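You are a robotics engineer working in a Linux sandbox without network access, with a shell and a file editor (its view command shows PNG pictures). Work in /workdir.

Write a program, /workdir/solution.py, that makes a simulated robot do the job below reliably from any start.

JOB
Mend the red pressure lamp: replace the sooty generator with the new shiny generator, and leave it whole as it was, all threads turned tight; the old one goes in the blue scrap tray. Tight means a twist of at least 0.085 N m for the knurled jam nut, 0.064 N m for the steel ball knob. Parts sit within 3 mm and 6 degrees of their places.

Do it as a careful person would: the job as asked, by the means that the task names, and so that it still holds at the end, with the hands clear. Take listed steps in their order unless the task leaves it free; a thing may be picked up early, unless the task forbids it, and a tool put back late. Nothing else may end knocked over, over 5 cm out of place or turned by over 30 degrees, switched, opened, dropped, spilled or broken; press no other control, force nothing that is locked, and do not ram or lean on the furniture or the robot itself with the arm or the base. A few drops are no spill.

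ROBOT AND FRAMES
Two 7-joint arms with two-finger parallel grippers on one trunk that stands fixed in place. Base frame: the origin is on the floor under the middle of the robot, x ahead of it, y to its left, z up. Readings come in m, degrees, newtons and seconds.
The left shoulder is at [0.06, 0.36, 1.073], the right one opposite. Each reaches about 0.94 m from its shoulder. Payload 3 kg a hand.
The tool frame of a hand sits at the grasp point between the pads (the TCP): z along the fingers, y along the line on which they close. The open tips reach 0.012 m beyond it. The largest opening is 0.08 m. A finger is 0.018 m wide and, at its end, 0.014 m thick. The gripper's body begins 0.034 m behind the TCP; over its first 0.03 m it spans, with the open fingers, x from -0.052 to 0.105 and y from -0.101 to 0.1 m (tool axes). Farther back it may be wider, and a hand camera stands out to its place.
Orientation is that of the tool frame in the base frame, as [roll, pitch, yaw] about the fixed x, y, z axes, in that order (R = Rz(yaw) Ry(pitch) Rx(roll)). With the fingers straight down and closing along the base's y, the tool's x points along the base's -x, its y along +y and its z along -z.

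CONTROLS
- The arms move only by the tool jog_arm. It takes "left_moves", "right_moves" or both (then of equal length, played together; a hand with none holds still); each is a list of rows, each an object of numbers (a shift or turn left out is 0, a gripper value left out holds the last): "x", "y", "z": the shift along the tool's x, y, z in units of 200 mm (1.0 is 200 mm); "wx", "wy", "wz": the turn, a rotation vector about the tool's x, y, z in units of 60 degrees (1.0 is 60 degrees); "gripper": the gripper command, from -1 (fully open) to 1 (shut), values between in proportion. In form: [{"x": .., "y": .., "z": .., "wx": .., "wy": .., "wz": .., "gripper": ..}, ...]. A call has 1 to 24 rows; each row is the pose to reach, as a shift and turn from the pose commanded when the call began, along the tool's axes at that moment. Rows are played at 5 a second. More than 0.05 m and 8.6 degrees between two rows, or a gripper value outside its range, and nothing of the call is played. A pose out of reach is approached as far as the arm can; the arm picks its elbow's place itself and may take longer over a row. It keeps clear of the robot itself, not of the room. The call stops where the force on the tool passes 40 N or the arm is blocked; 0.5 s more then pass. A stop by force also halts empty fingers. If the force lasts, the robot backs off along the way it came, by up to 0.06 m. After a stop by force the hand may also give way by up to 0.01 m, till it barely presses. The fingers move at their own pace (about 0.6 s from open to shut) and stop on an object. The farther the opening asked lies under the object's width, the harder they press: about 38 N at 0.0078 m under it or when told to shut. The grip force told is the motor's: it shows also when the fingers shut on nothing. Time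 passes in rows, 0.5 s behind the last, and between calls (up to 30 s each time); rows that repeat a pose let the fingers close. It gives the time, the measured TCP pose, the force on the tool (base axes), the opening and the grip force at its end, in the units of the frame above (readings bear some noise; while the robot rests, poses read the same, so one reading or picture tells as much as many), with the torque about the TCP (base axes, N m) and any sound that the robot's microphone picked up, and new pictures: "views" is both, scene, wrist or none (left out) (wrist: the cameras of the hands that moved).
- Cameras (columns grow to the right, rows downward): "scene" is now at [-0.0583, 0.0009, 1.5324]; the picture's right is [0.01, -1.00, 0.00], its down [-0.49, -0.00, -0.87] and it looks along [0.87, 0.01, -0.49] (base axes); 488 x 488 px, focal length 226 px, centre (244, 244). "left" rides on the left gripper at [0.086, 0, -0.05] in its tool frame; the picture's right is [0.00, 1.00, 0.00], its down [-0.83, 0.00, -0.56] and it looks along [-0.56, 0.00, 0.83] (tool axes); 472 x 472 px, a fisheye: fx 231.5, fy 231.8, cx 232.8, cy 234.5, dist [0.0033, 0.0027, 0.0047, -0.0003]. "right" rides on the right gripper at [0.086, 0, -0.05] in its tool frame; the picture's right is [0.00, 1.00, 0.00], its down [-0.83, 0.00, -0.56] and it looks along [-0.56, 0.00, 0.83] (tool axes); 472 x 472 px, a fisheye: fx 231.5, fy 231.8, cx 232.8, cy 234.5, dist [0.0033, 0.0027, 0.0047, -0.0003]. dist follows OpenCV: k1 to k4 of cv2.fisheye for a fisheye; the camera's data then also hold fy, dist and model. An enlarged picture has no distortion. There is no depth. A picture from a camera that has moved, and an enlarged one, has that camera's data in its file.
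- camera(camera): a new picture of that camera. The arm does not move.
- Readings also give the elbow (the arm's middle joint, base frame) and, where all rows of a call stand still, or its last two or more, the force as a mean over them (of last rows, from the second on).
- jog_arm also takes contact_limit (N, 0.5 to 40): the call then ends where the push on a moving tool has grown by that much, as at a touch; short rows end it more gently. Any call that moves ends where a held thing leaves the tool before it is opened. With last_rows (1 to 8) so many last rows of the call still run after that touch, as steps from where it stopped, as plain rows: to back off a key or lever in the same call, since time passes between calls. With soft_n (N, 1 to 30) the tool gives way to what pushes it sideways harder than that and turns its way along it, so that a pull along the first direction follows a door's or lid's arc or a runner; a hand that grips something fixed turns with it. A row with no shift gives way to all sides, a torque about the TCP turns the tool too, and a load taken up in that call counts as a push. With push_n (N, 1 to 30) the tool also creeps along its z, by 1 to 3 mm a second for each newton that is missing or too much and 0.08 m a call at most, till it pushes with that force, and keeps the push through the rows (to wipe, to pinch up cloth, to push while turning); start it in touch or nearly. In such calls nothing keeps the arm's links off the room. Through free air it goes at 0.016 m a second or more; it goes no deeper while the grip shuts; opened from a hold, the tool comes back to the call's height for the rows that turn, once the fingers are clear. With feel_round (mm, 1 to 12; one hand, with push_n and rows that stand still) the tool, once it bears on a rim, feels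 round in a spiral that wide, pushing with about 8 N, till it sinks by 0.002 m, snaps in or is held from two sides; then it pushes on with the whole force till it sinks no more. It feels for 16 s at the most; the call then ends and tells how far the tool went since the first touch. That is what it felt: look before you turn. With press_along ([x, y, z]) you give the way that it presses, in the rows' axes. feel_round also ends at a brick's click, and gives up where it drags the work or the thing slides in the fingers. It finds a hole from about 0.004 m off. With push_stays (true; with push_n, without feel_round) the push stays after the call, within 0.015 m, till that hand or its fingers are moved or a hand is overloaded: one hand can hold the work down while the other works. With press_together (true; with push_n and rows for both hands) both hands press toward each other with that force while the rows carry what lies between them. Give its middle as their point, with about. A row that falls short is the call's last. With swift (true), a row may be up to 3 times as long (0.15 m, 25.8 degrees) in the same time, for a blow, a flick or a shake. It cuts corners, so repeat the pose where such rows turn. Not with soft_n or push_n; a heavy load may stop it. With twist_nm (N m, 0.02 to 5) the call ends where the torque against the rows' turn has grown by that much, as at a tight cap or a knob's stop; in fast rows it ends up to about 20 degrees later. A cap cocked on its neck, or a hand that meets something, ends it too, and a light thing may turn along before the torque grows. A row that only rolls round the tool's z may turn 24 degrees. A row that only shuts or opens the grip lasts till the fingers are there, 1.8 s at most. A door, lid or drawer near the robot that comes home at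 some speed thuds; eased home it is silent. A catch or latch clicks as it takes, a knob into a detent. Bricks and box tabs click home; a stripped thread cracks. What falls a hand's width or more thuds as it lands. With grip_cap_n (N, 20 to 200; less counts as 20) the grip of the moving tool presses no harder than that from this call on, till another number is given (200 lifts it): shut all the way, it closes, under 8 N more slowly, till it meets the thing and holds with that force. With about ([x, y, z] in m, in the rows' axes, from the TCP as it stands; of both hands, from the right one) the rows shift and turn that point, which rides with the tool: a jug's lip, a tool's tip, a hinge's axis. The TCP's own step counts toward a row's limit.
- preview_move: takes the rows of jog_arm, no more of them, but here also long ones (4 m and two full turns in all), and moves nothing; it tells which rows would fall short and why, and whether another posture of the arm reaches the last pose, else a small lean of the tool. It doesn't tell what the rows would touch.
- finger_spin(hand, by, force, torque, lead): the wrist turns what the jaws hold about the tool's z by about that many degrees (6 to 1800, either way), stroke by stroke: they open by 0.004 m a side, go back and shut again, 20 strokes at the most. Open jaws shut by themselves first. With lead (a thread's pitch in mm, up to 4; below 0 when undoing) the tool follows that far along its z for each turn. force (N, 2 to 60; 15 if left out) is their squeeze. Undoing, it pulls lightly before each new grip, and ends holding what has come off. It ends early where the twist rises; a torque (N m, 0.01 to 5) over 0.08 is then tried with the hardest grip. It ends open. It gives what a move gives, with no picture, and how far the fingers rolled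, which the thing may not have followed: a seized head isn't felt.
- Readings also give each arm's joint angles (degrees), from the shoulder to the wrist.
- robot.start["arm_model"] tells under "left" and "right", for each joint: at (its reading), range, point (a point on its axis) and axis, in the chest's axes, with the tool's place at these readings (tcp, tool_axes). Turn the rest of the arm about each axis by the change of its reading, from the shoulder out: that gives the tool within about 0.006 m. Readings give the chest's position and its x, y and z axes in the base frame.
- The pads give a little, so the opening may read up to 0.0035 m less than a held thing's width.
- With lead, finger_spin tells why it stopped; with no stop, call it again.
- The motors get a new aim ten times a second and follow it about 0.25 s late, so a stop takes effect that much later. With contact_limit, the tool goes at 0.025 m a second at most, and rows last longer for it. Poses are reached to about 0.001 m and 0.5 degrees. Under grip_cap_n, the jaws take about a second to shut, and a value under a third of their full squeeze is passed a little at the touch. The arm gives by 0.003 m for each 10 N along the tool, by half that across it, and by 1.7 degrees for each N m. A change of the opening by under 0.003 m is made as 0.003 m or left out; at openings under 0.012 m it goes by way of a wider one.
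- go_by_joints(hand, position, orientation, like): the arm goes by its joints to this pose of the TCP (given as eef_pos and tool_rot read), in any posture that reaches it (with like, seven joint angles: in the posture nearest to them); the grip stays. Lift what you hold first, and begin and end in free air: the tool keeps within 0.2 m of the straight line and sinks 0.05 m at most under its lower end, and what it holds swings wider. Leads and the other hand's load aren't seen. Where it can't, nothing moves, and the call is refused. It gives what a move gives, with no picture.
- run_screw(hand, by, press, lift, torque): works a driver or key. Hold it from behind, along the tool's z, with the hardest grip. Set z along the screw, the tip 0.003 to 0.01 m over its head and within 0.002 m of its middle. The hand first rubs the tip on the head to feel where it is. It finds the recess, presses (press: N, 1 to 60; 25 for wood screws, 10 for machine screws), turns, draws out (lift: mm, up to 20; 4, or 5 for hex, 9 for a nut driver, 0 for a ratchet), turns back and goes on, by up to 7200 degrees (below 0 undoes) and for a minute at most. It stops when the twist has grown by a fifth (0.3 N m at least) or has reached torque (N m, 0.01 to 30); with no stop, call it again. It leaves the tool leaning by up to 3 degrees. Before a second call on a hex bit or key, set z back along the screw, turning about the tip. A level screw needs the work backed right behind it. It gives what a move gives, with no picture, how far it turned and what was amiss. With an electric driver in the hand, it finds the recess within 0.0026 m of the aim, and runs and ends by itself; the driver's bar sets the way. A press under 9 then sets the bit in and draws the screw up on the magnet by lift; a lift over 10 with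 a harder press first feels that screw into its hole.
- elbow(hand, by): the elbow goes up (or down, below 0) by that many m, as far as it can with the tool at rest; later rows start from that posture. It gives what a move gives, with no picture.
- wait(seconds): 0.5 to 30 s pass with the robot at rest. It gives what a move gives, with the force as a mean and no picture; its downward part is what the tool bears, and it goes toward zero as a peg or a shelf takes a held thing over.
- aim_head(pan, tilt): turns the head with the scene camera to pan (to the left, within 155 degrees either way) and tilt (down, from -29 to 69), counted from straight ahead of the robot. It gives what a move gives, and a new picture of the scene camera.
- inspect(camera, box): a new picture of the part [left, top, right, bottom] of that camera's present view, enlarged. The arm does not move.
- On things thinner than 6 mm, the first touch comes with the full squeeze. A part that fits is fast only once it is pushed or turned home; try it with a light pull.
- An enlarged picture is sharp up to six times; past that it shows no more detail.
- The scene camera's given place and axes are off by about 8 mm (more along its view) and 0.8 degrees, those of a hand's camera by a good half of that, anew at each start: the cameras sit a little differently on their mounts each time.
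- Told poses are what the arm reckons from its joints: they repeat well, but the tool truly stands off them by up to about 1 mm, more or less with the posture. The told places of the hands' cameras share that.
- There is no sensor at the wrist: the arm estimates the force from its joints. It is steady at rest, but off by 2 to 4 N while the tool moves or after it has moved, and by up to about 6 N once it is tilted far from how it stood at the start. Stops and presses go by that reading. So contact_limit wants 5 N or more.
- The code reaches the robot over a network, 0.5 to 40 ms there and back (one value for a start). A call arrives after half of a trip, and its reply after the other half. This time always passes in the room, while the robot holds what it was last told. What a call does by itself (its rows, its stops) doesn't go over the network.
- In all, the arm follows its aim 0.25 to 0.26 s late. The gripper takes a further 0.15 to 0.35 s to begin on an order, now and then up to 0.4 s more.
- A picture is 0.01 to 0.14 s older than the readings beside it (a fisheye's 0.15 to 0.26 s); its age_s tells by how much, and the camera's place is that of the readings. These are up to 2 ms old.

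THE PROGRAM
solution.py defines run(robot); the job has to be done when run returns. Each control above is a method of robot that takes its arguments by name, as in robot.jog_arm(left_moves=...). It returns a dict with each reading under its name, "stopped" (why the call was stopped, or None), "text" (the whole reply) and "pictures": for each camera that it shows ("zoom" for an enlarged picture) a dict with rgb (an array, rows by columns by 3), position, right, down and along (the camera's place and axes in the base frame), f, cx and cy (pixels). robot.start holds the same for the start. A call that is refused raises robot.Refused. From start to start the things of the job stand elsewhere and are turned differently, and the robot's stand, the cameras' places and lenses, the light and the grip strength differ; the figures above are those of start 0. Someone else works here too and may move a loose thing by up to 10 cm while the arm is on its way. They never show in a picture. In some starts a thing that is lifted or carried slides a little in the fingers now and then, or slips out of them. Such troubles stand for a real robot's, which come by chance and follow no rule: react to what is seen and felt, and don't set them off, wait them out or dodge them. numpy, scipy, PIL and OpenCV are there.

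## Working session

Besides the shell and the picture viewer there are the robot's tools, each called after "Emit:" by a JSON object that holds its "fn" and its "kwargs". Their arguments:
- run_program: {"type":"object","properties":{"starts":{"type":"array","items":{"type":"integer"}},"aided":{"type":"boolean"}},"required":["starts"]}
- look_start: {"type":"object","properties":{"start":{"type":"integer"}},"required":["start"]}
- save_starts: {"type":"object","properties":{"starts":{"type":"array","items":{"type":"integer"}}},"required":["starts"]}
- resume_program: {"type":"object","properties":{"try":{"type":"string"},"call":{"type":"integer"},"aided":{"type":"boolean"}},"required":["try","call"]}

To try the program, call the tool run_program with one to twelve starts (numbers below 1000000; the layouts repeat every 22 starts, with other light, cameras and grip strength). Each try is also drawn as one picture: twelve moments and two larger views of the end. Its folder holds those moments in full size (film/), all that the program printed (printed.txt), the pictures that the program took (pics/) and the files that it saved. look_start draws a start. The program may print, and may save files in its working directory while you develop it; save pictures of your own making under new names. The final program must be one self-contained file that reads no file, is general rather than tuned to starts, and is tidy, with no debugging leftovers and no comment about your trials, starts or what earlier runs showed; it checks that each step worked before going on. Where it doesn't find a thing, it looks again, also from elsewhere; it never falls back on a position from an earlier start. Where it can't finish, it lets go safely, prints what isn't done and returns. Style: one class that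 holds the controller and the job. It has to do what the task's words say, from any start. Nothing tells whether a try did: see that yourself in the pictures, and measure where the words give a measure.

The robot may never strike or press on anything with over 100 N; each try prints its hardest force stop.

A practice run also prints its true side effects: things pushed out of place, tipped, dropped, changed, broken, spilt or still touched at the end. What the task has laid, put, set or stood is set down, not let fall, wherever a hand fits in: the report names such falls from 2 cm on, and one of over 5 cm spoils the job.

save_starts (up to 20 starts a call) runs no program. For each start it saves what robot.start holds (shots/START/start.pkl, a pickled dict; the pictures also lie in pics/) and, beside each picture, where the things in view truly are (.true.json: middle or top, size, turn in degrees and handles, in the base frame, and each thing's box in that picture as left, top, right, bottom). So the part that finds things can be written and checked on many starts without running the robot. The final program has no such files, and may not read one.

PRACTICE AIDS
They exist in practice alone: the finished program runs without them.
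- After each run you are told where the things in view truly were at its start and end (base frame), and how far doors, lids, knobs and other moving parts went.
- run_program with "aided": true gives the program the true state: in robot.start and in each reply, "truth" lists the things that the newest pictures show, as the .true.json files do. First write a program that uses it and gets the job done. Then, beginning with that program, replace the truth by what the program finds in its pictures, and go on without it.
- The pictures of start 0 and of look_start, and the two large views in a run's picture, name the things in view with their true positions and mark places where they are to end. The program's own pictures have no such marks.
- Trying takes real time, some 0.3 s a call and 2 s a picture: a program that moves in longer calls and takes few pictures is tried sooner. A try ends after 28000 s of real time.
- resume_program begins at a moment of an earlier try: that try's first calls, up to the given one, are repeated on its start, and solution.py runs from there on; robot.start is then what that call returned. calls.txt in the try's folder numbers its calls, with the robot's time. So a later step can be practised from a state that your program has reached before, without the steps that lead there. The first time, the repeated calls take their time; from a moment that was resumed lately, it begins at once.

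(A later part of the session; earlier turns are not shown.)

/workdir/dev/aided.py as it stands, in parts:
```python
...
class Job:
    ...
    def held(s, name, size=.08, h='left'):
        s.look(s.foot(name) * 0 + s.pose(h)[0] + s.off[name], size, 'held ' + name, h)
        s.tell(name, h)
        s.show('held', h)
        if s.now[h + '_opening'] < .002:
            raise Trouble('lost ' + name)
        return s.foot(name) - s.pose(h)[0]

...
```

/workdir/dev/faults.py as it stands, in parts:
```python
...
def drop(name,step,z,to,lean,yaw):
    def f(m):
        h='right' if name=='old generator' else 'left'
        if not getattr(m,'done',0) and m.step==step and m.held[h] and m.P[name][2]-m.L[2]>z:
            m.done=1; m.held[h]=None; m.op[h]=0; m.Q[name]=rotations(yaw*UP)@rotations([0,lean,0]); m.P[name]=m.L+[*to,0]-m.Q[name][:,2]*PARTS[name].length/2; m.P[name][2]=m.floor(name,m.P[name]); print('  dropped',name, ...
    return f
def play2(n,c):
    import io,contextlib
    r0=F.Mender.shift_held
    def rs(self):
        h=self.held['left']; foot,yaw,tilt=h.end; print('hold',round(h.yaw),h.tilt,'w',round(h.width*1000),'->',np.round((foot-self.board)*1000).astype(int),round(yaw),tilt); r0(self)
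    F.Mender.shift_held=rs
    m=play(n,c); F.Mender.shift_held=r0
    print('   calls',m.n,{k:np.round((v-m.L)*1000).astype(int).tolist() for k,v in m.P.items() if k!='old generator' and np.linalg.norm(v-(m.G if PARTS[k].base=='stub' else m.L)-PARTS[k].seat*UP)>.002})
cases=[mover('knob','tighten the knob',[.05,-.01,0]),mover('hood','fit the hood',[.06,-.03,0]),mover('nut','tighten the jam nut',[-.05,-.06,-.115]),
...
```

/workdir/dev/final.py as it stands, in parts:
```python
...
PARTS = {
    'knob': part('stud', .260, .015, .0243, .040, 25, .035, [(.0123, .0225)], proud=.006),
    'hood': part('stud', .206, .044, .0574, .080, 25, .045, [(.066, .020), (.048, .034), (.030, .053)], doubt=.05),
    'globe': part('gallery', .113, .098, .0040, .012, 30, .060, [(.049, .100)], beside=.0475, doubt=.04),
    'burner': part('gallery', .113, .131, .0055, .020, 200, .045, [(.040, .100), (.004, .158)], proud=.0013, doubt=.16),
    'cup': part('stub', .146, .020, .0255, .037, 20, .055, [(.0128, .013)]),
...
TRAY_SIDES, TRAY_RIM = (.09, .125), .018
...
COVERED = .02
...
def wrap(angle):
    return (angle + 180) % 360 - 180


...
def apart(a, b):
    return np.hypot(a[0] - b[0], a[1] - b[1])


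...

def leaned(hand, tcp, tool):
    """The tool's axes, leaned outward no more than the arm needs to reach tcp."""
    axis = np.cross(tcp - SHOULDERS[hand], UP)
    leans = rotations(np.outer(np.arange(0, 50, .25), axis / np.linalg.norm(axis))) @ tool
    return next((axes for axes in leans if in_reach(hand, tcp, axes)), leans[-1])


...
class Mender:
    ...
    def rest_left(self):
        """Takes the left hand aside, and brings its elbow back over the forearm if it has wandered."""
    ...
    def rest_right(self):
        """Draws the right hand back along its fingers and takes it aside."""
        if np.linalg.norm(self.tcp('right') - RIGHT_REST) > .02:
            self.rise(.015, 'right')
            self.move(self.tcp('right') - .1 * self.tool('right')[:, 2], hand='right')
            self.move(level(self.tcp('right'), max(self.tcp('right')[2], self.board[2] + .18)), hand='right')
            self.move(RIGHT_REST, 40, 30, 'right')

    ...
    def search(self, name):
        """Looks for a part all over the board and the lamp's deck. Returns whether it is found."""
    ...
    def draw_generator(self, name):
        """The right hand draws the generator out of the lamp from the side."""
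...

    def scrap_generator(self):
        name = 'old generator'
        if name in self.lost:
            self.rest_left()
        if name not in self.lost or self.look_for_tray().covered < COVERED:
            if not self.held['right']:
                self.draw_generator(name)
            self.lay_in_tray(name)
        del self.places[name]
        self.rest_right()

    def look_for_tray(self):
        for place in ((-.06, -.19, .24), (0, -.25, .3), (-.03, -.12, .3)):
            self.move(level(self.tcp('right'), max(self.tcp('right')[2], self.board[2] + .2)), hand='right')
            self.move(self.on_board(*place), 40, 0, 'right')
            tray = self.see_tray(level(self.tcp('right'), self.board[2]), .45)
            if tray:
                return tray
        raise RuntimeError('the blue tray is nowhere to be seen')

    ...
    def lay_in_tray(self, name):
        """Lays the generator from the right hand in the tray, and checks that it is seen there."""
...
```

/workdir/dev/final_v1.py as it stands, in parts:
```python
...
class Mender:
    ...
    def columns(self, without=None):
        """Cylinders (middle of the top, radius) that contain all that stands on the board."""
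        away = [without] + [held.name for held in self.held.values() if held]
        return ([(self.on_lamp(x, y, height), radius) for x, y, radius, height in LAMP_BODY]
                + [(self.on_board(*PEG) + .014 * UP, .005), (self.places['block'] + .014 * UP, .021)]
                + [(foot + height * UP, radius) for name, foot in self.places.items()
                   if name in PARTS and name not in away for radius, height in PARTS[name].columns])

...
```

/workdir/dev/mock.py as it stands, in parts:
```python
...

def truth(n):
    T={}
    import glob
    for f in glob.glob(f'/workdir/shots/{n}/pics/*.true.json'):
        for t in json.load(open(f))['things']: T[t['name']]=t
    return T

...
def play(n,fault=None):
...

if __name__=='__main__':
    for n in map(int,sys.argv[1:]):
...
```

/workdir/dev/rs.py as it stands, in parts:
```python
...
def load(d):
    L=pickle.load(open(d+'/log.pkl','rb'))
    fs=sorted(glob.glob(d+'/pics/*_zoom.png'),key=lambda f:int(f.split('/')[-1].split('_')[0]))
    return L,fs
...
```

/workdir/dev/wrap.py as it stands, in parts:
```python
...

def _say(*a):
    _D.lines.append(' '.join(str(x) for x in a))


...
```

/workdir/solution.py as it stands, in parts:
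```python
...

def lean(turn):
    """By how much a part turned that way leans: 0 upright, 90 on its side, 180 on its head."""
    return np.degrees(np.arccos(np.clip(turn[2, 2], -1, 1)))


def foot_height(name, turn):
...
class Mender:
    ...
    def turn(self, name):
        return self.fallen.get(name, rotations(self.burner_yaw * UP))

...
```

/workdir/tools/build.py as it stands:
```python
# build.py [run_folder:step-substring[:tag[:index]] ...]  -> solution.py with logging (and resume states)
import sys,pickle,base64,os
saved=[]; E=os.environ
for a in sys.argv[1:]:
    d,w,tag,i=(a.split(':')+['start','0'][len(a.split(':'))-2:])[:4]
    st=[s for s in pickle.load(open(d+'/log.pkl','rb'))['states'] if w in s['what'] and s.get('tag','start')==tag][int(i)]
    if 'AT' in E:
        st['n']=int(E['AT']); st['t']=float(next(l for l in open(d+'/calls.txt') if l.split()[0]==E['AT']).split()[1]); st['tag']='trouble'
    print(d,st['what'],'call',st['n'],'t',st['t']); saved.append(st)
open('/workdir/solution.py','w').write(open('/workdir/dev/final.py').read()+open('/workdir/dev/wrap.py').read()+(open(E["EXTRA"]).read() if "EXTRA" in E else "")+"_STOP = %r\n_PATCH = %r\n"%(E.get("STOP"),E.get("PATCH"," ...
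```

```bash
cd /workdir; python3 - <<'E'
p='dev/final.py'; s=open(p).read()
def cut(a,b,new=''):
    global s
    assert s.count(a)==1 and s.count(b)==1,(s.count(a),a,s.count(b),b)
    i,k=s.index(a),s.index(b); assert i<k
    s=s[:i]+new+s[k:]
cut('    def scrap_generator(','    def look_for_tray(','''    def lies_in_tray(self, name):
        """Whether a part that was lost over the tray is seen in it."""
        self.rest_left()
        tray = self.look_for_tray()
        return apart(self.places[name], tray.middle) < TRAY_SIDES[1] / 2 and tray.covered > COVERED

    def scrap_generator(self):
        name = 'old generator'
        if name not in self.lost or not self.lies_in_tray(name):
            if not self.held['right']:
                self.draw_generator(name)
            self.lay_in_tray(name)
        del self.places[name]
        self.rest_right()

''')
open(p,'w').write(s)
m=open('dev/mock.py').read()
if 'F.lean=' not in m:
    m=m.replace("def truth(n):","F.lean=lambda t:np.degrees(np.arccos(np.clip(t[2,2],-1,1)))\nF.foot_height=lambda name,t:0. if F.lean(t)<1 else PARTS[name].radius*np.hypot(t[0,2],t[1,2])-PARTS[name].length*min(t[2,2],0)\nfor _p in PARTS.values(): _p.length=_p.columns[-1][1]; _p.rights=0\ndef truth(n):")
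    open('dev/mock.py','w').write(m)
f=open('dev/faults.py').read()
a=f.index("    import io,contextlib"); b=f.index("    print('   calls'")
f=f[:a]+"    m=play(n,c)\n"+f[b:]
f=f.replace("if __name__","def slipr(m):\n    if not getattr(m,'done',0) and m.held['right'] and m.P['old generator'][2]-m.L[2]>.125:\n        m.done=1; m.held['right']=None; m.op['right']=0; m.P['old generator'][2]=m.L[2]+.116; m.Q['old generator']=np.eye(3); print('  slipped old')\ncases+=[slipr,drop('nut','tighten the jam nut',.2,(-.027,-.12),90,56),drop('old generator','scrap the sooty generator',.15,(-.03,-.09),90,56)]\nif __name__")
open('dev/faults.py','w').write(f)
w=open('dev/wrap.py').read()
if 'def lean' not in w:
    w=w.replace("def _say(*a):","def lean(turn):\n    return np.degrees(np.arccos(np.clip(turn[2, 2], -1, 1)))\n\n\ndef _say(*a):")
    open('dev/wrap.py','w').write(w)
E
sed -n 120,175p dev/mock.py | cut -c1-220; OMP_NUM_THREADS=1 python3 dev/faults.py 2>&1 | cut -c1-140 | awk '/^  (moved|slipped|dropped)/{printf "\n%s %s %s:",$1,$2,$3; next} /calls/{printf " %s",$0; next} {printf " %s |",substr($0,length($0)-45)}'
```

```text
def install(m):
    def which(shape): return next(k for k,v in MODELS.items() if v['rings'] is shape['rings'] and v['tint']==shape['tint'])
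    def locate(view,shape,foot,spread,mount,budget=0,keep=8,by_tint=False):
        k=which(shape)
        true={'board':m.L,'block':m.block,'gallery':m.L,'stub':m.G,'stud':m.L}.get(k); Q=np.eye(3)
        if true is None: true=m.P[k]; Q=m.Q[k]
        sp=np.pad(np.array(spread,float),(0,3))[:3]
        mid=true+Q[:,2]*shape['middle']; gm=foot+shape['turn'][:,2]*shape['middle']
        ok=np.all(np.abs(mid-gm)<sp+.005) and abs(F.lean(Q)-F.lean(shape['turn']))<10
        mid=np.where(sp>0,mid,gm) if ok else gm+.001
        turn=rotations((m.byaw if k=='board' else m.yaw)*UP) if not (k=='burner' and m.held['left']) else shape['turn']
        if F.lean(shape['turn'])>1: turn=Q if ok else shape['turn']
        return [NS(foot=mid-turn[:,2]*shape['middle'],middle=mid,turn=turn,support=.8 if ok else .1)]
    F.locate=locate
    F.find_hood=lambda v,mt: m.P['hood']+.003
    F.find_tray=lambda v,z: NS(**vars(m.tray))
    F.has_tint=lambda *a: True
    F.refine=lambda views,shape,state,*a: state

def play(n,fault=None):
    m=Mock(n,fault); install(m); j=F.Mender(m); m.job=j
    at=j.attempt
    def attempt(what,step):
        m.step=what; return at(what,step)
    j.attempt=attempt
    j.run()
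    return m

def clear(m):
    out={}
    for step,h,p,R,op,held,P in m.rows[::2]:
        pts=F.arm_points(h,p,R,op)
        cols=[('lamp',m.L+rotations(m.yaw*UP)@[x,y,z],r,0) for x,y,z,r,_ in F.LAMP_BODY]
        near=[k for k,f in P.items() if np.linalg.norm((f+PARTS[k].grip*UP-p)[:2])<.012+PARTS[k].beside]
        cols+=[(k,f+z*UP,r,f[2]) for k,f in P.items() if k not in near for r,z in PARTS[k].columns]
        g={}
        for k,top,r,lo in cols:
            g[k]=min(g.get(k,9),np.maximum(np.linalg.norm(pts[:,:2]-top[:2],axis=1)-r,pts[:,2]-top[2]).min())
        x,y,z=(pts-m.L).T
        g['card']=np.maximum(np.maximum(.3-y,z-.27),np.abs(x)-.115).min(); g['lantern']=np.maximum(.2-x,z-.3).min()
        if held and held[0]!='old generator':
            k=held[0]; f=P[k]
            for k2,top,r,lo in cols:
                if apart(f,top)>.012 and k2!=k:
                    g['held-'+k2]=min(g.get('held-'+k2,9),max(apart(f,top)-r-PARTS[k].columns[0][0],f[2]-top[2]))
        o=out.setdefault((step,h),{})
        for k,v in g.items(): o[k]=min(o.get(k,9),v)
        y=R[:,1]; lean=np.degrees(np.arcsin(abs(y[2]))); tilt=np.degrees(np.arccos(np.clip(-R[2,2],-1,1)))
        if held and h=='left':
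            o['lean']=min(o.get('lean',0),-min(abs(tilt),max(abs(tilt-45),lean))/1000)
    return out

if __name__=='__main__':
    for n in map(int,sys.argv[1:]):
        m=play(n); print(n,m.L,'calls',m.n,'looks',m.looks,'t',round(m.t))
        for k,o in clear(m).items():

moved knob [-0.038:  the knob: the hand has no room round the knob |  the knob: the hand has no room round the knob |  the knob: the hand has no room round the knob |  the knob: the hand has no room round the knob | Not done: tighten the knob |    calls 601 {'knob': [-38, 95, 0]}
moved hood [0.013: The lamp is mended. |    calls 622 {}
moved nut [-0.045: The lamp is mended. |    calls 624 {}
moved cup [0.058: it the cup: the hand has no room round the cup | it the cup: the hand has no room round the cup | it the cup: the hand has no room round the cup | it the cup: the hand has no room round the cup |  fit the globe, fit the hood, tighten the knob |    calls 497 {'knob': [-88, 105, 0], 'hood': [-47, 220, 0], 'globe': [55, 160, 0], 'burner': [55, 160, 3], 'cup': [58, 70, 0]}
moved cup [0.008: The lamp is mended. |    calls 622 {}
moved globe [0.055: The lamp is mended. |    calls 622 {}
moved burner [0.055: The lamp is mended. |    calls 622 {}
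moved new generator: : the hand has no room round the new generator | : the hand has no room round the new generator | : the hand has no room round the new generator | : the hand has no room round the new generator |  fit the globe, fit the hood, tighten the knob |    calls 338 {'knob': [-88, 105, 0], 'hood': [-47, 220, 0], 'globe': [55, 160, 0], 'burner': [55, 160, 3], 'cup': [28, 0, 115], 'nut': [5, -
slipped knob [-0.088:  the knob: the knob slipped out of the fingers | The lamp is mended. |    calls 625 {}
slipped hood [:  the hood: the hood slipped out of the fingers | The lamp is mended. |    calls 619 {}
slipped globe [0.00000000e+00: he globe: the globe slipped out of the fingers | The lamp is mended. |    calls 619 {}
slipped burner [:  burner: the burner slipped out of the fingers | The lamp is mended. |    calls 629 {}
slipped cup [-2.70000000e-02: ff the cup: the cup slipped out of the fingers | The lamp is mended. |    calls 622 {}
slipped nut [-2.70000000e-02: he jam nut: the nut slipped out of the fingers | The lamp is mended. |    calls 626 {}
slipped new generator: : the new generator slipped out of the fingers | The lamp is mended. |    calls 619 {}
slipped nut [: he jam nut: the nut slipped out of the fingers | The lamp is mended. |    calls 619 {}
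slipped cup [: it the cup: the cup slipped out of the fingers | The lamp is mended. |    calls 619 {}
slipped burner [0.055:  burner: the burner slipped out of the fingers | The lamp is mended. |    calls 619 {}
slipped globe [0.055: he globe: the globe slipped out of the fingers | The lamp is mended. |    calls 619 {}
slipped hood [-0.047:  the hood: the hood slipped out of the fingers | The lamp is mended. |    calls 619 {}
slipped knob [-0.088:  the knob: the knob slipped out of the fingers | The lamp is mended. |    calls 619 {}
slipped old : : the old generator slipped out of the fingers | The lamp is mended. |    calls 643 {}
dropped nut (-0.027,: he jam nut: the nut slipped out of the fingers | jam nut: the nut is not seen standing anywhere | jam nut: the nut is not seen standing anywhere | jam nut: the nut is not seen standing anywhere |  fit the globe, fit the hood, tighten the knob |    calls 494 {'knob': [-88, 105, 0], 'hood': [-47, 220, 0], 'globe': [55, 160, 0], 'burner': [55, 160, 3], 'cup': [28, 0, 115], 'nut': [-35,
dropped old generator: : the old generator slipped out of the fingers | he old generator is not seen standing anywhere | he old generator is not seen standing anywhere | he old generator is not seen standing anywhere | fit the burner, fit the globe, fit the hood, t |    calls 472 {'knob': [-88, 105, 0], 'hood': [-47, 220, 0], 'globe': [55, 160, 0], 'burner': [55, 160, 3], 'cup': [28, 0, 115], 'nut': [5, -
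```

```bash
cd /workdir; python3 - <<'E'
import pickle,glob,numpy as np,re
for d in sorted(glob.glob('runs/039_*')+glob.glob('runs/04[135]_*')):
    try: L=pickle.load(open(d+'/log.pkl','rb'))
    except Exception: continue
    out=set()
    for r in L.get('fits',[]):
        if not r['held'] and r['true'] is not None and r['name'] in ('knob','hood','globe','cup','nut','new generator','burner') and r['n']>45 and r['spread'][0]<.02 and np.hypot(*(r['true']-r['guess'])[:2])>.008: out.add(r['name'])
    T=[l for l in open(d+'/log.txt') if l.startswith('   tray') and "'top'" in l]
    tops=[np.array(eval(re.search(r"'top': (\[[^]]*\])",l).group(1))) for l in T]
    mv=max([np.linalg.norm(t-tops[0]) for t in tops],default=0)
    if out or mv>.005: print(d[5:],out,'tray moved %.0f'%(mv*1000))
E
```

```text
Traceback (most recent call last):
  File "<stdin>", line 6, in <module>
AttributeError: 'list' object has no attribute 'get'
```

```bash
cd /workdir; python3 - <<'E'
import pickle,glob,numpy as np,re
for d in sorted(glob.glob('runs/04[135]_*')):
    L=pickle.load(open(d+'/log.pkl','rb'))
    out=set()
    for r in L['fits']:
        if not r['held'] and r['true'] is not None and r['name'] in ('knob','hood','globe','cup','nut','new generator','burner') and r['n']>45 and r['spread'][0]<.02 and np.hypot(*(r['true']-r['guess'])[:2])>.008: out.add(r['name'])
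    T=[l for l in open(d+'/log.txt') if l.startswith('   tray') and "'top'" in l]
    tops=[np.array(eval(re.search(r"'top': (\[[^]]*\])",l).group(1))) for l in T]
    mv=max([np.linalg.norm(t-tops[0]) for t in tops],default=0)
    if out or mv>.005: print(d[5:],out,'tray moved %.0f'%(mv*1000), 'slip' if 'slipped' in open(d+'/printed.txt').read() else '')
E
```

```text
041_start18 {'nut'} tray moved 0 slip
043_start0 {'knob'} tray moved 0 slip
043_start1 {'knob'} tray moved 0 slip
043_start11 {'nut'} tray moved 0 slip
043_start14 {'new generator'} tray moved 0 slip
043_start2 {'knob'} tray moved 0 slip
043_start4 {'knob', 'globe'} tray moved 0 slip
043_start8 {'cup'} tray moved 0 slip
043_start9 {'cup'} tray moved 0 slip
045_start33 {'globe'} tray moved 0 slip
```

```bash
cd /workdir; python3 - <<'E'
import ast,builtins,re
s=open('dev/final.py').read(); t=ast.parse(s)
names=[n.name for n in ast.walk(t) if isinstance(n,ast.FunctionDef)]+[x.id for n in t.body if isinstance(n,ast.Assign) for x in ast.walk(n.targets[0]) if isinstance(x,ast.Name)]
print('unused',[n for n in names if len(re.findall(r'\b'+n+r'\b',s))<2])
attrs=set(re.findall(r'self\.(\w+)',s)); print('undefined',[a for a in attrs if a not in names and not re.search(r'self\.'+a+r'\b[^\n]*= ',s)])
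E
python3 tools/build.py
```

```text
unused ['__init__']
undefined []
```

Emit:
{"fn": "run_program", "kwargs": {"starts": [24,25,27,28,29,31,32,35,36,39,41,55]}}

```text
start 24: the program ran to its end; ended at 1300 s after 628 calls; force stops 0; side effects: none; picture: runs/049_start24/film.png
truly, at the start (base frame, m): shiny generator middle [0.695, -0.025, 0.877], turned -90.0 degrees; preheater cup middle [0.728, 0.11, 0.984], turned -90.0 degrees; dusty glass globe middle [0.755, 0.11, 0.995], turned -90.0 degrees; red enamel hood middle [0.755, 0.11, 1.064], turned -90.0 degrees; knurled jam nut middle [0.728, 0.11, 0.963], turned -90.0 degrees; tarnished burner middle [0.742, 0.11, 1.024], turned -90.0 degrees; steel ball knob middle [0.755, 0.11, 1.103], turned -90.0 degrees; sooty generator middle [0.728, 0.11, 0.989], turned -90.0 degrees; scrap top [0.761, -0.067, 0.836], turned 93.0 degrees
truly, at the end (base frame, m): shiny generator middle [0.731, 0.107, 0.989], turned -96.0 degrees; preheater cup middle [0.73, 0.107, 0.984], turned -95.0 degrees; dusty glass globe middle [0.757, 0.105, 0.995], turned -89.0 degrees; red enamel hood middle [0.758, 0.104, 1.064], turned -94.0 degrees; knurled jam nut middle [0.731, 0.107, 0.963], turned 53.0 degrees; tarnished burner middle [0.744, 0.106, 1.024], turned -94.0 degrees; steel ball knob middle [0.758, 0.105, 1.103], turned -91.0 degrees; sooty generator middle [0.756, -0.068, 0.84], turned -161.0 degrees; scrap top [0.761, -0.067, 0.836], turned 92.0 degrees; red lamp fount middle [0.757, 0.105, 0.896], turned -95.0 degrees; repair board middle [0.755, 0.11, 0.833], turned -90.0 degrees; looped generator tube middle [1.03, 0.146, 1.069], turned -90.0 degrees
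truly, parts that move: lantern bail turns from 0 (shut) to 160 (open) degrees: -0 at the start, -0 to -0 on the way, -0 at the end; fuel valve wheel turns from 0 (shut) to 180 (open) degrees: 0 at the start, 0 to 0 on the way, 0 at the end; generator jam nut turns from 0 (shut) to 1440 (open) degrees: 0 at the start, 0 to 0 on the way, 0 at the end; right mantle holder turns from 0 (shut) to 8 (open) degrees: -0 at the start, -0 to -0 on the way, -0 at the end; left mantle holder turns from 0 (shut) to 8 (open) degrees: 0 at the start, 0 to 0 on the way, 0 at the end; pump plunger slides from 0 (shut) to 90 (open) mm: 0 at the start, 0 to 0 on the way, 0 at the end; lighter trigger slides from 0 (shut) to 9 (open) mm: -0 at the start, -0 to -0 on the way, -0 at the end
The lamp is mended.
calls 628 t 1300.0

start 25: the program ran to its end; ended at 1268 s after 626 calls; force stops 0; side effects: none; picture: runs/049_start25/film.png
truly, at the start (base frame, m): shiny generator middle [0.645, -0.125, 0.877], turned -90.0 degrees; preheater cup middle [0.678, 0.01, 0.984], turned -90.0 degrees; dusty glass globe middle [0.705, 0.01, 0.995], turned -90.0 degrees; red enamel hood middle [0.705, 0.01, 1.064], turned -90.0 degrees; knurled jam nut middle [0.678, 0.01, 0.963], turned -90.0 degrees; tarnished burner middle [0.692, 0.01, 1.024], turned -90.0 degrees; steel ball knob middle [0.705, 0.01, 1.103], turned -90.0 degrees; scrap top [0.76, -0.195, 0.836], turned -90.0 degrees
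truly, at the end (base frame, m): shiny generator middle [0.678, 0.009, 0.989], turned -96.0 degrees; preheater cup middle [0.678, 0.009, 0.984], turned -97.0 degrees; dusty glass globe middle [0.705, 0.005, 0.995], turned -92.0 degrees; red enamel hood middle [0.704, 0.007, 1.064], turned -97.0 degrees; knurled jam nut middle [0.678, 0.01, 0.963], turned 42.0 degrees; tarnished burner middle [0.692, 0.008, 1.024], turned -97.0 degrees; steel ball knob middle [0.705, 0.006, 1.103], turned -88.0 degrees; sooty generator middle [0.763, -0.193, 0.84], turned 16.0 degrees; scrap top [0.76, -0.195, 0.836], turned -90.0 degrees; red lamp fount middle [0.704, 0.006, 0.896], turned -97.0 degrees; repair board middle [0.705, 0.01, 0.833], turned -90.0 degrees; blue scrap tray middle [0.76, -0.195, 0.843], turned -90.0 degrees; filler cap middle [0.913, 0.047, 0.968], turned -90.0 degrees; looped generator tube middle [0.98, 0.046, 1.069], turned -90.0 degrees
truly, parts that move: lantern bail turns from 0 (shut) to 160 (open) degrees: -0 at the start, -0 to -0 on the way, -0 at the end; generator jam nut turns from 0 (shut) to 1440 (open) degrees: 0 at the start, 0 to 0 on the way, 0 at the end; fuel valve wheel turns from 0 (shut) to 180 (open) degrees: 0 at the start, 0 to 0 on the way, 0 at the end; right mantle holder turns from 0 (shut) to 8 (open) degrees: -0 at the start, -0 to -0 on the way, -0 at the end; pump plunger slides from 0 (shut) to 90 (open) mm: 0 at the start, 0 to 0 on the way, 0 at the end; lighter trigger slides from 0 (shut) to 9 (open) mm: -0 at the start, -0 to -0 on the way, -0 at the end; left mantle holder turns from 0 (shut) to 8 (open) degrees: 0 at the start, 0 to 0 on the way, 0 at the end
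The lamp is mended.
calls 626 t 1268.4

start 27: the program ran to its end; ended at 1293 s after 627 calls; force stops 0; side effects: none; picture: runs/049_start27/film.png
truly, at the start (base frame, m): shiny generator middle [0.695, 0.025, 0.877], turned -90.0 degrees; preheater cup middle [0.728, 0.16, 0.984], turned -90.0 degrees; dusty glass globe middle [0.755, 0.16, 0.995], turned -90.0 degrees; red enamel hood middle [0.755, 0.16, 1.064], turned -90.0 degrees; knurled jam nut middle [0.728, 0.16, 0.963], turned -90.0 degrees; tarnished burner middle [0.742, 0.16, 1.024], turned -90.0 degrees; steel ball knob middle [0.755, 0.16, 1.103], turned -90.0 degrees; scrap top [0.718, -0.069, 0.836], turned -47.0 degrees
truly, at the end (base frame, m): shiny generator middle [0.729, 0.159, 0.989], turned -99.0 degrees; preheater cup middle [0.728, 0.159, 0.984], turned -97.0 degrees; dusty glass globe middle [0.756, 0.155, 0.995], turned -92.0 degrees; red enamel hood middle [0.756, 0.156, 1.064], turned -97.0 degrees; knurled jam nut middle [0.729, 0.159, 0.963], turned 26.0 degrees; tarnished burner middle [0.742, 0.157, 1.024], turned -97.0 degrees; steel ball knob middle [0.756, 0.156, 1.103], turned -102.0 degrees; sooty generator middle [0.72, -0.073, 0.84], turned -135.0 degrees; scrap top [0.718, -0.069, 0.836], turned -47.0 degrees; red lamp fount middle [0.755, 0.156, 0.896], turned -97.0 degrees; repair board middle [0.755, 0.16, 0.833], turned -90.0 degrees; filler cap middle [0.963, 0.197, 0.968], turned -90.0 degrees; blue scrap tray middle [0.718, -0.069, 0.843], turned -47.0 degrees; looped generator tube middle [1.03, 0.196, 1.069], turned -90.0 degrees
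truly, parts that move: lantern bail turns from 0 (shut) to 160 (open) degrees: -0 at the start, -0 to -0 on the way, -0 at the end; generator jam nut turns from 0 (shut) to 1440 (open) degrees: 0 at the start, 0 to 0 on the way, 0 at the end; fuel valve wheel turns from 0 (shut) to 180 (open) degrees: 0 at the start, 0 to 0 on the way, 0 at the end; right mantle holder turns from 0 (shut) to 8 (open) degrees: -0 at the start, -0 to -0 on the way, -0 at the end; left mantle holder turns from 0 (shut) to 8 (open) degrees: 0 at the start, 0 to 0 on the way, 0 at the end; pump plunger slides from 0 (shut) to 90 (open) mm: 0 at the start, 0 to 0 on the way, 0 at the end; lighter trigger slides from 0 (shut) to 9 (open) mm: -0 at the start, -0 to -0 on the way, -0 at the end
The lamp is mended.
calls 627 t 1292.7

start 28: the program ran to its end; ended at 1144 s after 758 calls; force stops 0; side effects: none; picture: runs/049_start28/film.png
truly, at the start (base frame, m): shiny generator middle [0.595, -0.075, 0.877], turned -90.0 degrees; preheater cup middle [0.628, 0.06, 0.984], turned -90.0 degrees; dusty glass globe middle [0.655, 0.06, 0.995], turned -90.0 degrees; red enamel hood middle [0.655, 0.06, 1.064], turned -90.0 degrees; knurled jam nut middle [0.628, 0.06, 0.963], turned -90.0 degrees; tarnished burner middle [0.642, 0.06, 1.024], turned -90.0 degrees; steel ball knob middle [0.655, 0.06, 1.103], turned -90.0 degrees; scrap top [0.589, -0.163, 0.836], turned -94.0 degrees
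truly, at the end (base frame, m): shiny generator middle [0.629, 0.057, 0.989], turned -90.0 degrees; preheater cup middle [0.628, 0.057, 0.984], turned -91.0 degrees; dusty glass globe middle [0.824, 0.309, 0.869], turned -154.0 degrees; red enamel hood middle [0.601, 0.281, 0.858], turned -115.0 degrees; knurled jam nut middle [0.629, 0.058, 0.963], turned 49.0 degrees; tarnished burner middle [0.643, 0.057, 1.024], turned -91.0 degrees; steel ball knob middle [0.567, 0.164, 0.843], turned -167.0 degrees; sooty generator middle [0.59, -0.163, 0.84], turned -32.0 degrees; scrap top [0.589, -0.163, 0.836], turned -94.0 degrees; blue scrap tray middle [0.589, -0.163, 0.843], turned -94.0 degrees; red lamp fount middle [0.655, 0.057, 0.896], turned -91.0 degrees; repair board middle [0.655, 0.06, 0.833], turned -90.0 degrees; filler cap middle [0.863, 0.097, 0.968], turned -90.0 degrees; looped generator tube middle [0.93, 0.096, 1.069], turned -90.0 degrees
truly, parts that move: lantern bail turns from 0 (shut) to 160 (open) degrees: -0 at the start, -0 to -0 on the way, -0 at the end; generator jam nut turns from 0 (shut) to 1440 (open) degrees: 0 at the start, 0 to 0 on the way, 0 at the end; fuel valve wheel turns from 0 (shut) to 180 (open) degrees: 0 at the start, 0 to 0 on the way, 0 at the end; right mantle holder turns from 0 (shut) to 8 (open) degrees: -0 at the start, -0 to -0 on the way, -0 at the end; left mantle holder turns from 0 (shut) to 8 (open) degrees: 0 at the start, 0 to 0 on the way, 0 at the end; pump plunger slides from 0 (shut) to 90 (open) mm: 0 at the start, 0 to 0 on the way, 0 at the end; lighter trigger slides from 0 (shut) to 9 (open) mm: -0 at the start, -0 to -0 on the way, -0 at the end
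   (call 557)
Trying to fit the globe: the globe slipped out of the fingers
   (call 625)
Trying to fit the globe: the globe is not seen standing anywhere
   (call 690)
Trying to fit the globe: the globe is not seen standing anywhere
   (call 755)
Trying to fit the globe: the globe is not seen standing anywhere
Not done: fit the globe, fit the hood, tighten the knob
calls 758 t 1144.0

start 29: the program ran to its end; ended at 1282 s after 631 calls; force stops 0; side effects: none; picture: runs/049_start29/film.png
truly, at the start (base frame, m): shiny generator middle [0.595, -0.125, 0.877], turned -90.0 degrees; preheater cup middle [0.628, 0.01, 0.984], turned -90.0 degrees; dusty glass globe middle [0.655, 0.01, 0.995], turned -90.0 degrees; red enamel hood middle [0.655, 0.01, 1.064], turned -90.0 degrees; knurled jam nut middle [0.628, 0.01, 0.963], turned -90.0 degrees; tarnished burner middle [0.642, 0.01, 1.024], turned -90.0 degrees; steel ball knob middle [0.655, 0.01, 1.103], turned -90.0 degrees; sooty generator middle [0.628, 0.01, 0.989], turned -90.0 degrees; scrap top [0.604, -0.216, 0.836], turned 81.0 degrees
truly, at the end (base frame, m): shiny generator middle [0.629, 0.008, 0.989], turned -95.0 degrees; preheater cup middle [0.628, 0.009, 0.984], turned -97.0 degrees; dusty glass globe middle [0.657, 0.005, 0.995], turned -92.0 degrees; red enamel hood middle [0.656, 0.005, 1.064], turned -97.0 degrees; knurled jam nut middle [0.63, 0.008, 0.963], turned 48.0 degrees; tarnished burner middle [0.643, 0.006, 1.024], turned -96.0 degrees; steel ball knob middle [0.656, 0.005, 1.103], turned -92.0 degrees; sooty generator middle [0.608, -0.215, 0.84], turned -21.0 degrees; scrap top [0.604, -0.216, 0.836], turned 81.0 degrees; blue scrap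 tray middle [0.604, -0.216, 0.843], turned 81.0 degrees; red lamp fount middle [0.656, 0.005, 0.896], turned -97.0 degrees; repair board middle [0.655, 0.01, 0.833], turned -90.0 degrees; filler cap middle [0.863, 0.047, 0.968], turned -90.0 degrees; looped generator tube middle [0.93, 0.046, 1.069], turned -90.0 degrees
truly, parts that move: fuel valve wheel turns from 0 (shut) to 180 (open) degrees: 0 at the start, 0 to 0 on the way, 0 at the end; generator jam nut turns from 0 (shut) to 1440 (open) degrees: 0 at the start, 0 to 0 on the way, 0 at the end; right mantle holder turns from 0 (shut) to 8 (open) degrees: -0 at the start, -0 to -0 on the way, -0 at the end; left mantle holder turns from 0 (shut) to 8 (open) degrees: 0 at the start, 0 to 0 on the way, 0 at the end; lantern bail turns from 0 (shut) to 160 (open) degrees: -0 at the start, -0 to -0 on the way, -0 at the end; pump plunger slides from 0 (shut) to 90 (open) mm: 0 at the start, 0 to 0 on the way, 0 at the end; lighter trigger slides from 0 (shut) to 9 (open) mm: -0 at the start, -0 to -0 on the way, -0 at the end
The lamp is mended.
calls 631 t 1282.1

start 31: the program ran to its end; ended at 1286 s after 627 calls; force stops 0; side effects: none; picture: runs/049_start31/film.png
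truly, at the start (base frame, m): shiny generator middle [0.695, 0.025, 0.877], turned -90.0 degrees; preheater cup middle [0.728, 0.16, 0.984], turned -90.0 degrees; dusty glass globe middle [0.755, 0.16, 0.995], turned -90.0 degrees; red enamel hood middle [0.755, 0.16, 1.064], turned -90.0 degrees; knurled jam nut middle [0.728, 0.16, 0.963], turned -90.0 degrees; tarnished burner middle [0.742, 0.16, 1.024], turned -90.0 degrees; steel ball knob middle [0.755, 0.16, 1.103], turned -90.0 degrees; sooty generator middle [0.728, 0.16, 0.989], turned -90.0 degrees; scrap top [0.81, -0.045, 0.836], turned -90.0 degrees
truly, at the end (base frame, m): shiny generator middle [0.729, 0.159, 0.989], turned -97.0 degrees; preheater cup middle [0.729, 0.159, 0.984], turned -97.0 degrees; dusty glass globe middle [0.757, 0.155, 0.995], turned -93.0 degrees; red enamel hood middle [0.757, 0.156, 1.064], turned -97.0 degrees; knurled jam nut middle [0.73, 0.159, 0.963], turned 49.0 degrees; tarnished burner middle [0.743, 0.157, 1.024], turned -97.0 degrees; steel ball knob middle [0.756, 0.155, 1.103], turned -103.0 degrees; sooty generator middle [0.811, -0.035, 0.84], turned 33.0 degrees; scrap top [0.81, -0.046, 0.836], turned -90.0 degrees; red lamp fount middle [0.756, 0.155, 0.896], turned -98.0 degrees; repair board middle [0.755, 0.16, 0.833], turned -90.0 degrees; filler cap middle [0.963, 0.197, 0.968], turned -90.0 degrees; looped generator tube middle [1.03, 0.196, 1.069], turned -90.0 degrees
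truly, parts that move: fuel valve wheel turns from 0 (shut) to 180 (open) degrees: 0 at the start, 0 to 0 on the way, 0 at the end; lantern bail turns from 0 (shut) to 160 (open) degrees: -0 at the start, -0 to -0 on the way, -0 at the end; generator jam nut turns from 0 (shut) to 1440 (open) degrees: 0 at the start, 0 to 0 on the way, 0 at the end; right mantle holder turns from 0 (shut) to 8 (open) degrees: -0 at the start, -0 to -0 on the way, -0 at the end; left mantle holder turns from 0 (shut) to 8 (open) degrees: 0 at the start, 0 to 0 on the way, 0 at the end; pump plunger slides from 0 (shut) to 90 (open) mm: 0 at the start, 0 to 0 on the way, 0 at the end; lighter trigger slides from 0 (shut) to 9 (open) mm: -0 at the start, -0 to -0 on the way, -0 at the end
The lamp is mended.
calls 627 t 1286.3

start 32: the program ran to its end; ended at 1282 s after 633 calls; force stops 0; side effects: none; picture: runs/049_start32/film.png
truly, at the start (base frame, m): shiny generator middle [0.645, 0.025, 0.877], turned -90.0 degrees; preheater cup middle [0.678, 0.16, 0.984], turned -90.0 degrees; dusty glass globe middle [0.705, 0.16, 0.995], turned -90.0 degrees; red enamel hood middle [0.705, 0.16, 1.064], turned -90.0 degrees; knurled jam nut middle [0.678, 0.16, 0.963], turned -90.0 degrees; tarnished burner middle [0.692, 0.16, 1.024], turned -90.0 degrees; steel ball knob middle [0.705, 0.16, 1.103], turned -90.0 degrees; scrap top [0.76, -0.045, 0.836], turned -90.0 degrees
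truly, at the end (base frame, m): shiny generator middle [0.681, 0.159, 0.989], turned -93.0 degrees; preheater cup middle [0.681, 0.159, 0.984], turned -94.0 degrees; dusty glass globe middle [0.708, 0.157, 0.995], turned -85.0 degrees; red enamel hood middle [0.708, 0.157, 1.064], turned -95.0 degrees; knurled jam nut middle [0.681, 0.159, 0.963], turned 26.0 degrees; tarnished burner middle [0.695, 0.158, 1.024], turned -93.0 degrees; steel ball knob middle [0.708, 0.157, 1.103], turned -102.0 degrees; sooty generator middle [0.765, -0.048, 0.84], turned 18.0 degrees; scrap top [0.761, -0.045, 0.836], turned -90.0 degrees; red lamp fount middle [0.708, 0.157, 0.896], turned -94.0 degrees; repair board middle [0.705, 0.16, 0.833], turned -90.0 degrees; filler cap middle [0.913, 0.197, 0.968], turned -90.0 degrees; looped generator tube middle [0.98, 0.196, 1.069], turned -90.0 degrees
truly, parts that move: fuel valve wheel turns from 0 (shut) to 180 (open) degrees: 0 at the start, 0 to 0 on the way, 0 at the end; lantern bail turns from 0 (shut) to 160 (open) degrees: -0 at the start, -0 to -0 on the way, -0 at the end; generator jam nut turns from 0 (shut) to 1440 (open) degrees: 0 at the start, 0 to 0 on the way, 0 at the end; right mantle holder turns from 0 (shut) to 8 (open) degrees: -0 at the start, -0 to -0 on the way, -0 at the end; left mantle holder turns from 0 (shut) to 8 (open) degrees: 0 at the start, 0 to 0 on the way, 0 at the end; pump plunger slides from 0 (shut) to 90 (open) mm: 0 at the start, 0 to 0 on the way, 0 at the end; lighter trigger slides from 0 (shut) to 9 (open) mm: -0 at the start, -0 to -0 on the way, -0 at the end
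The lamp is mended.
calls 633 t 1281.6

start 35: the program ran to its end; ended at 1269 s after 626 calls; force stops 0; side effects: none; picture: runs/049_start35/film.png
truly, at the start (base frame, m): shiny generator middle [0.695, -0.025, 0.877], turned -90.0 degrees; preheater cup middle [0.728, 0.11, 0.984], turned -90.0 degrees; dusty glass globe middle [0.755, 0.11, 0.995], turned -90.0 degrees; red enamel hood middle [0.755, 0.11, 1.064], turned -90.0 degrees; knurled jam nut middle [0.728, 0.11, 0.963], turned -90.0 degrees; tarnished burner middle [0.742, 0.11, 1.024], turned -90.0 degrees; steel ball knob middle [0.755, 0.11, 1.103], turned -90.0 degrees; scrap top [0.81, -0.095, 0.836], turned -90.0 degrees
truly, at the end (base frame, m): shiny generator middle [0.728, 0.111, 0.989], turned -98.0 degrees; preheater cup middle [0.727, 0.111, 0.984], turned -97.0 degrees; dusty glass globe middle [0.755, 0.107, 0.995], turned -92.0 degrees; red enamel hood middle [0.756, 0.108, 1.064], turned -97.0 degrees; knurled jam nut middle [0.728, 0.111, 0.963], turned 44.0 degrees; tarnished burner middle [0.742, 0.109, 1.024], turned -96.0 degrees; steel ball knob middle [0.755, 0.108, 1.103], turned -102.0 degrees; sooty generator middle [0.809, -0.094, 0.84], turned 18.0 degrees; scrap top [0.81, -0.095, 0.836], turned -90.0 degrees; red lamp fount middle [0.754, 0.108, 0.896], turned -97.0 degrees; repair board middle [0.755, 0.11, 0.833], turned -90.0 degrees; filler cap middle [0.963, 0.147, 0.968], turned -90.0 degrees; looped generator tube middle [1.03, 0.146, 1.069], turned -90.0 degrees
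truly, parts that move: lantern bail turns from 0 (shut) to 160 (open) degrees: -0 at the start, -0 to -0 on the way, -0 at the end; generator jam nut turns from 0 (shut) to 1440 (open) degrees: 0 at the start, 0 to 0 on the way, 0 at the end; fuel valve wheel turns from 0 (shut) to 180 (open) degrees: 0 at the start, 0 to 0 on the way, 0 at the end; right mantle holder turns from 0 (shut) to 8 (open) degrees: -0 at the start, -0 to -0 on the way, -0 at the end; pump plunger slides from 0 (shut) to 90 (open) mm: 0 at the start, 0 to 0 on the way, 0 at the end; lighter trigger slides from 0 (shut) to 9 (open) mm: -0 at the start, -0 to -0 on the way, -0 at the end; left mantle holder turns from 0 (shut) to 8 (open) degrees: 0 at the start, 0 to 0 on the way, 0 at the end
The lamp is mended.
calls 626 t 1268.8

start 36: the program ran to its end; ended at 1305 s after 639 calls; force stops 0; side effects: none; picture: runs/049_start36/film.png
truly, at the start (base frame, m): shiny generator middle [0.645, -0.075, 0.877], turned -90.0 degrees; preheater cup middle [0.678, 0.06, 0.984], turned -90.0 degrees; dusty glass globe middle [0.705, 0.06, 0.995], turned -90.0 degrees; red enamel hood middle [0.705, 0.06, 1.064], turned -90.0 degrees; knurled jam nut middle [0.678, 0.06, 0.963], turned -90.0 degrees; steel ball knob middle [0.705, 0.06, 1.103], turned -90.0 degrees; scrap top [0.76, -0.145, 0.836], turned -90.0 degrees
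truly, at the end (base frame, m): shiny generator middle [0.678, 0.059, 0.989], turned -96.0 degrees; preheater cup middle [0.678, 0.058, 0.984], turned -96.0 degrees; dusty glass globe middle [0.705, 0.055, 0.995], turned -91.0 degrees; red enamel hood middle [0.705, 0.055, 1.064], turned -93.0 degrees; knurled jam nut middle [0.678, 0.059, 0.963], turned 51.0 degrees; tarnished burner middle [0.692, 0.058, 1.024], turned -96.0 degrees; steel ball knob middle [0.705, 0.056, 1.103], turned -91.0 degrees; sooty generator middle [0.76, -0.149, 0.84], turned 17.0 degrees; scrap top [0.761, -0.145, 0.836], turned -90.0 degrees; red lamp fount middle [0.704, 0.056, 0.896], turned -96.0 degrees; repair board middle [0.705, 0.06, 0.833], turned -90.0 degrees; filler cap middle [0.913, 0.097, 0.968], turned -90.0 degrees; blue scrap tray middle [0.761, -0.145, 0.843], turned -90.0 degrees; looped generator tube middle [0.98, 0.096, 1.069], turned -90.0 degrees
truly, parts that move: lantern bail turns from 0 (shut) to 160 (open) degrees: -0 at the start, -0 to -0 on the way, -0 at the end; generator jam nut turns from 0 (shut) to 1440 (open) degrees: 0 at the start, 0 to 0 on the way, 0 at the end; fuel valve wheel turns from 0 (shut) to 180 (open) degrees: 0 at the start, 0 to 0 on the way, 0 at the end; right mantle holder turns from 0 (shut) to 8 (open) degrees: -0 at the start, -0 to -0 on the way, -0 at the end; pump plunger slides from 0 (shut) to 90 (open) mm: 0 at the start, 0 to 0 on the way, 0 at the end; lighter trigger slides from 0 (shut) to 9 (open) mm: -0 at the start, -0 to -0 on the way, -0 at the end; left mantle holder turns from 0 (shut) to 8 (open) degrees: 0 at the start, 0 to 0 on the way, 0 at the end
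The lamp is mended.
calls 639 t 1305.3

start 39: the program ran to its end; ended at 1289 s after 632 calls; force stops 0; side effects: none; picture: runs/049_start39/film.png
truly, at the start (base frame, m): shiny generator middle [0.595, -0.125, 0.877], turned -90.0 degrees; preheater cup middle [0.628, 0.01, 0.984], turned -90.0 degrees; dusty glass globe middle [0.655, 0.01, 0.995], turned -90.0 degrees; red enamel hood middle [0.655, 0.01, 1.064], turned -90.0 degrees; knurled jam nut middle [0.628, 0.01, 0.963], turned -90.0 degrees; tarnished burner middle [0.642, 0.01, 1.024], turned -90.0 degrees; steel ball knob middle [0.655, 0.01, 1.103], turned -90.0 degrees; scrap top [0.71, -0.195, 0.836], turned -90.0 degrees
truly, at the end (base frame, m): shiny generator middle [0.629, 0.009, 0.989], turned -97.0 degrees; preheater cup middle [0.628, 0.009, 0.984], turned -98.0 degrees; dusty glass globe middle [0.657, 0.005, 0.995], turned -93.0 degrees; red enamel hood middle [0.657, 0.005, 1.064], turned -98.0 degrees; knurled jam nut middle [0.629, 0.009, 0.963], turned 43.0 degrees; tarnished burner middle [0.643, 0.007, 1.024], turned -98.0 degrees; steel ball knob middle [0.656, 0.005, 1.103], turned -102.0 degrees; sooty generator middle [0.715, -0.197, 0.84], turned 16.0 degrees; scrap top [0.71, -0.195, 0.836], turned -90.0 degrees; red lamp fount middle [0.655, 0.006, 0.896], turned -98.0 degrees; blue scrap tray middle [0.71, -0.195, 0.843], turned -90.0 degrees; repair board middle [0.655, 0.01, 0.833], turned -90.0 degrees; filler cap middle [0.863, 0.047, 0.968], turned -90.0 degrees; looped generator tube middle [0.93, 0.046, 1.069], turned -90.0 degrees
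truly, parts that move: fuel valve wheel turns from 0 (shut) to 180 (open) degrees: 0 at the start, 0 to 0 on the way, 0 at the end; lantern bail turns from 0 (shut) to 160 (open) degrees: -0 at the start, -0 to -0 on the way, -0 at the end; generator jam nut turns from 0 (shut) to 1440 (open) degrees: 0 at the start, 0 to 0 on the way, 0 at the end; right mantle holder turns from 0 (shut) to 8 (open) degrees: -0 at the start, -0 to -0 on the way, -0 at the end; left mantle holder turns from 0 (shut) to 8 (open) degrees: 0 at the start, 0 to 0 on the way, 0 at the end; pump plunger slides from 0 (shut) to 90 (open) mm: 0 at the start, 0 to 0 on the way, 0 at the end; lighter trigger slides from 0 (shut) to 9 (open) mm: -0 at the start, -0 to -0 on the way, -0 at the end
The lamp is mended.
calls 632 t 1289.3

start 41: the program ran to its end; ended at 1429 s after 740 calls; force stops 0; side effects: none; picture: runs/049_start41/film.png
truly, at the start (base frame, m): shiny generator middle [0.695, -0.025, 0.877], turned -90.0 degrees; preheater cup middle [0.728, 0.11, 0.984], turned -90.0 degrees; dusty glass globe middle [0.755, 0.11, 0.995], turned -90.0 degrees; red enamel hood middle [0.755, 0.11, 1.064], turned -90.0 degrees; knurled jam nut middle [0.728, 0.11, 0.963], turned -90.0 degrees; tarnished burner middle [0.742, 0.11, 1.024], turned -90.0 degrees; steel ball knob middle [0.755, 0.11, 1.103], turned -90.0 degrees; scrap top [0.81, -0.095, 0.836], turned -90.0 degrees
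truly, at the end (base frame, m): shiny generator middle [0.729, 0.109, 0.989], turned -95.0 degrees; preheater cup middle [0.729, 0.109, 0.984], turned -98.0 degrees; dusty glass globe middle [0.756, 0.106, 0.995], turned -89.0 degrees; red enamel hood middle [0.756, 0.107, 1.064], turned -89.0 degrees; knurled jam nut middle [0.728, 0.109, 0.963], turned 25.0 degrees; tarnished burner middle [0.742, 0.108, 1.024], turned -95.0 degrees; steel ball knob middle [0.755, 0.107, 1.103], turned -87.0 degrees; sooty generator middle [0.801, -0.091, 0.84], turned 17.0 degrees; scrap top [0.81, -0.095, 0.836], turned -90.0 degrees; red lamp fount middle [0.755, 0.107, 0.896], turned -94.0 degrees; repair board middle [0.755, 0.11, 0.833], turned -90.0 degrees; filler cap middle [0.963, 0.147, 0.968], turned -90.0 degrees; looped generator tube middle [1.03, 0.146, 1.069], turned -90.0 degrees
truly, parts that move: fuel valve wheel turns from 0 (shut) to 180 (open) degrees: 0 at the start, 0 to 0 on the way, 0 at the end; lantern bail turns from 0 (shut) to 160 (open) degrees: -0 at the start, -0 to -0 on the way, -0 at the end; generator jam nut turns from 0 (shut) to 1440 (open) degrees: 0 at the start, 0 to 0 on the way, 0 at the end; right mantle holder turns from 0 (shut) to 8 (open) degrees: -0 at the start, -0 to -0 on the way, -0 at the end; left mantle holder turns from 0 (shut) to 8 (open) degrees: 0 at the start, 0 to 0 on the way, 0 at the end; pump plunger slides from 0 (shut) to 90 (open) mm: 0 at the start, 0 to 0 on the way, 0 at the end; lighter trigger slides from 0 (shut) to 9 (open) mm: -0 at the start, -0 to -0 on the way, -0 at the end
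   (call 132)
Trying to pull the burner: the burner slipped out of the fingers
   (call 335)
Trying to unscrew the jam nut: the nut slipped out of the fingers
The lamp is mended.
calls 740 t 1429.1

start 55: the program ran to its end; ended at 1293 s after 632 calls; force stops 0; side effects: none; picture: runs/049_start55/film.png
truly, at the start (base frame, m): shiny generator middle [0.695, 0.025, 0.877], turned -90.0 degrees; preheater cup middle [0.728, 0.16, 0.984], turned -90.0 degrees; dusty glass globe middle [0.755, 0.16, 0.995], turned -90.0 degrees; red enamel hood middle [0.755, 0.16, 1.064], turned -90.0 degrees; knurled jam nut middle [0.728, 0.16, 0.963], turned -90.0 degrees; tarnished burner middle [0.742, 0.16, 1.024], turned -90.0 degrees; steel ball knob middle [0.755, 0.16, 1.103], turned -90.0 degrees; scrap top [0.706, -0.051, 0.836], turned 7.0 degrees
truly, at the end (base frame, m): shiny generator middle [0.728, 0.16, 0.989], turned -93.0 degrees; preheater cup middle [0.728, 0.16, 0.984], turned -94.0 degrees; dusty glass globe middle [0.755, 0.158, 0.995], turned -88.0 degrees; red enamel hood middle [0.756, 0.158, 1.064], turned -94.0 degrees; knurled jam nut middle [0.729, 0.16, 0.963], turned 29.0 degrees; tarnished burner middle [0.742, 0.159, 1.024], turned -95.0 degrees; steel ball knob middle [0.755, 0.158, 1.103], turned -87.0 degrees; sooty generator middle [0.706, -0.047, 0.84], turned -111.0 degrees; scrap top [0.706, -0.051, 0.836], turned 7.0 degrees; red lamp fount middle [0.755, 0.158, 0.896], turned -95.0 degrees; repair board middle [0.755, 0.16, 0.833], turned -90.0 degrees; filler cap middle [0.963, 0.197, 0.968], turned -90.0 degrees; looped generator tube middle [1.03, 0.196, 1.069], turned -90.0 degrees; blue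 scrap tray middle [0.706, -0.051, 0.843], turned 7.0 degrees
truly, parts that move: lantern bail turns from 0 (shut) to 160 (open) degrees: -0 at the start, -0 to -0 on the way, -0 at the end; generator jam nut turns from 0 (shut) to 1440 (open) degrees: 0 at the start, 0 to 0 on the way, 0 at the end; fuel valve wheel turns from 0 (shut) to 180 (open) degrees: 0 at the start, 0 to 0 on the way, 0 at the end; right mantle holder turns from 0 (shut) to 8 (open) degrees: -0 at the start, -0 to -0 on the way, -0 at the end; left mantle holder turns from 0 (shut) to 8 (open) degrees: 0 at the start, 0 to 0 on the way, 0 at the end; pump plunger slides from 0 (shut) to 90 (open) mm: 0 at the start, 0 to 0 on the way, 0 at the end; lighter trigger slides from 0 (shut) to 9 (open) mm: -0 at the start, -0 to -0 on the way, -0 at the end
The lamp is mended.
calls 632 t 1293.4
```

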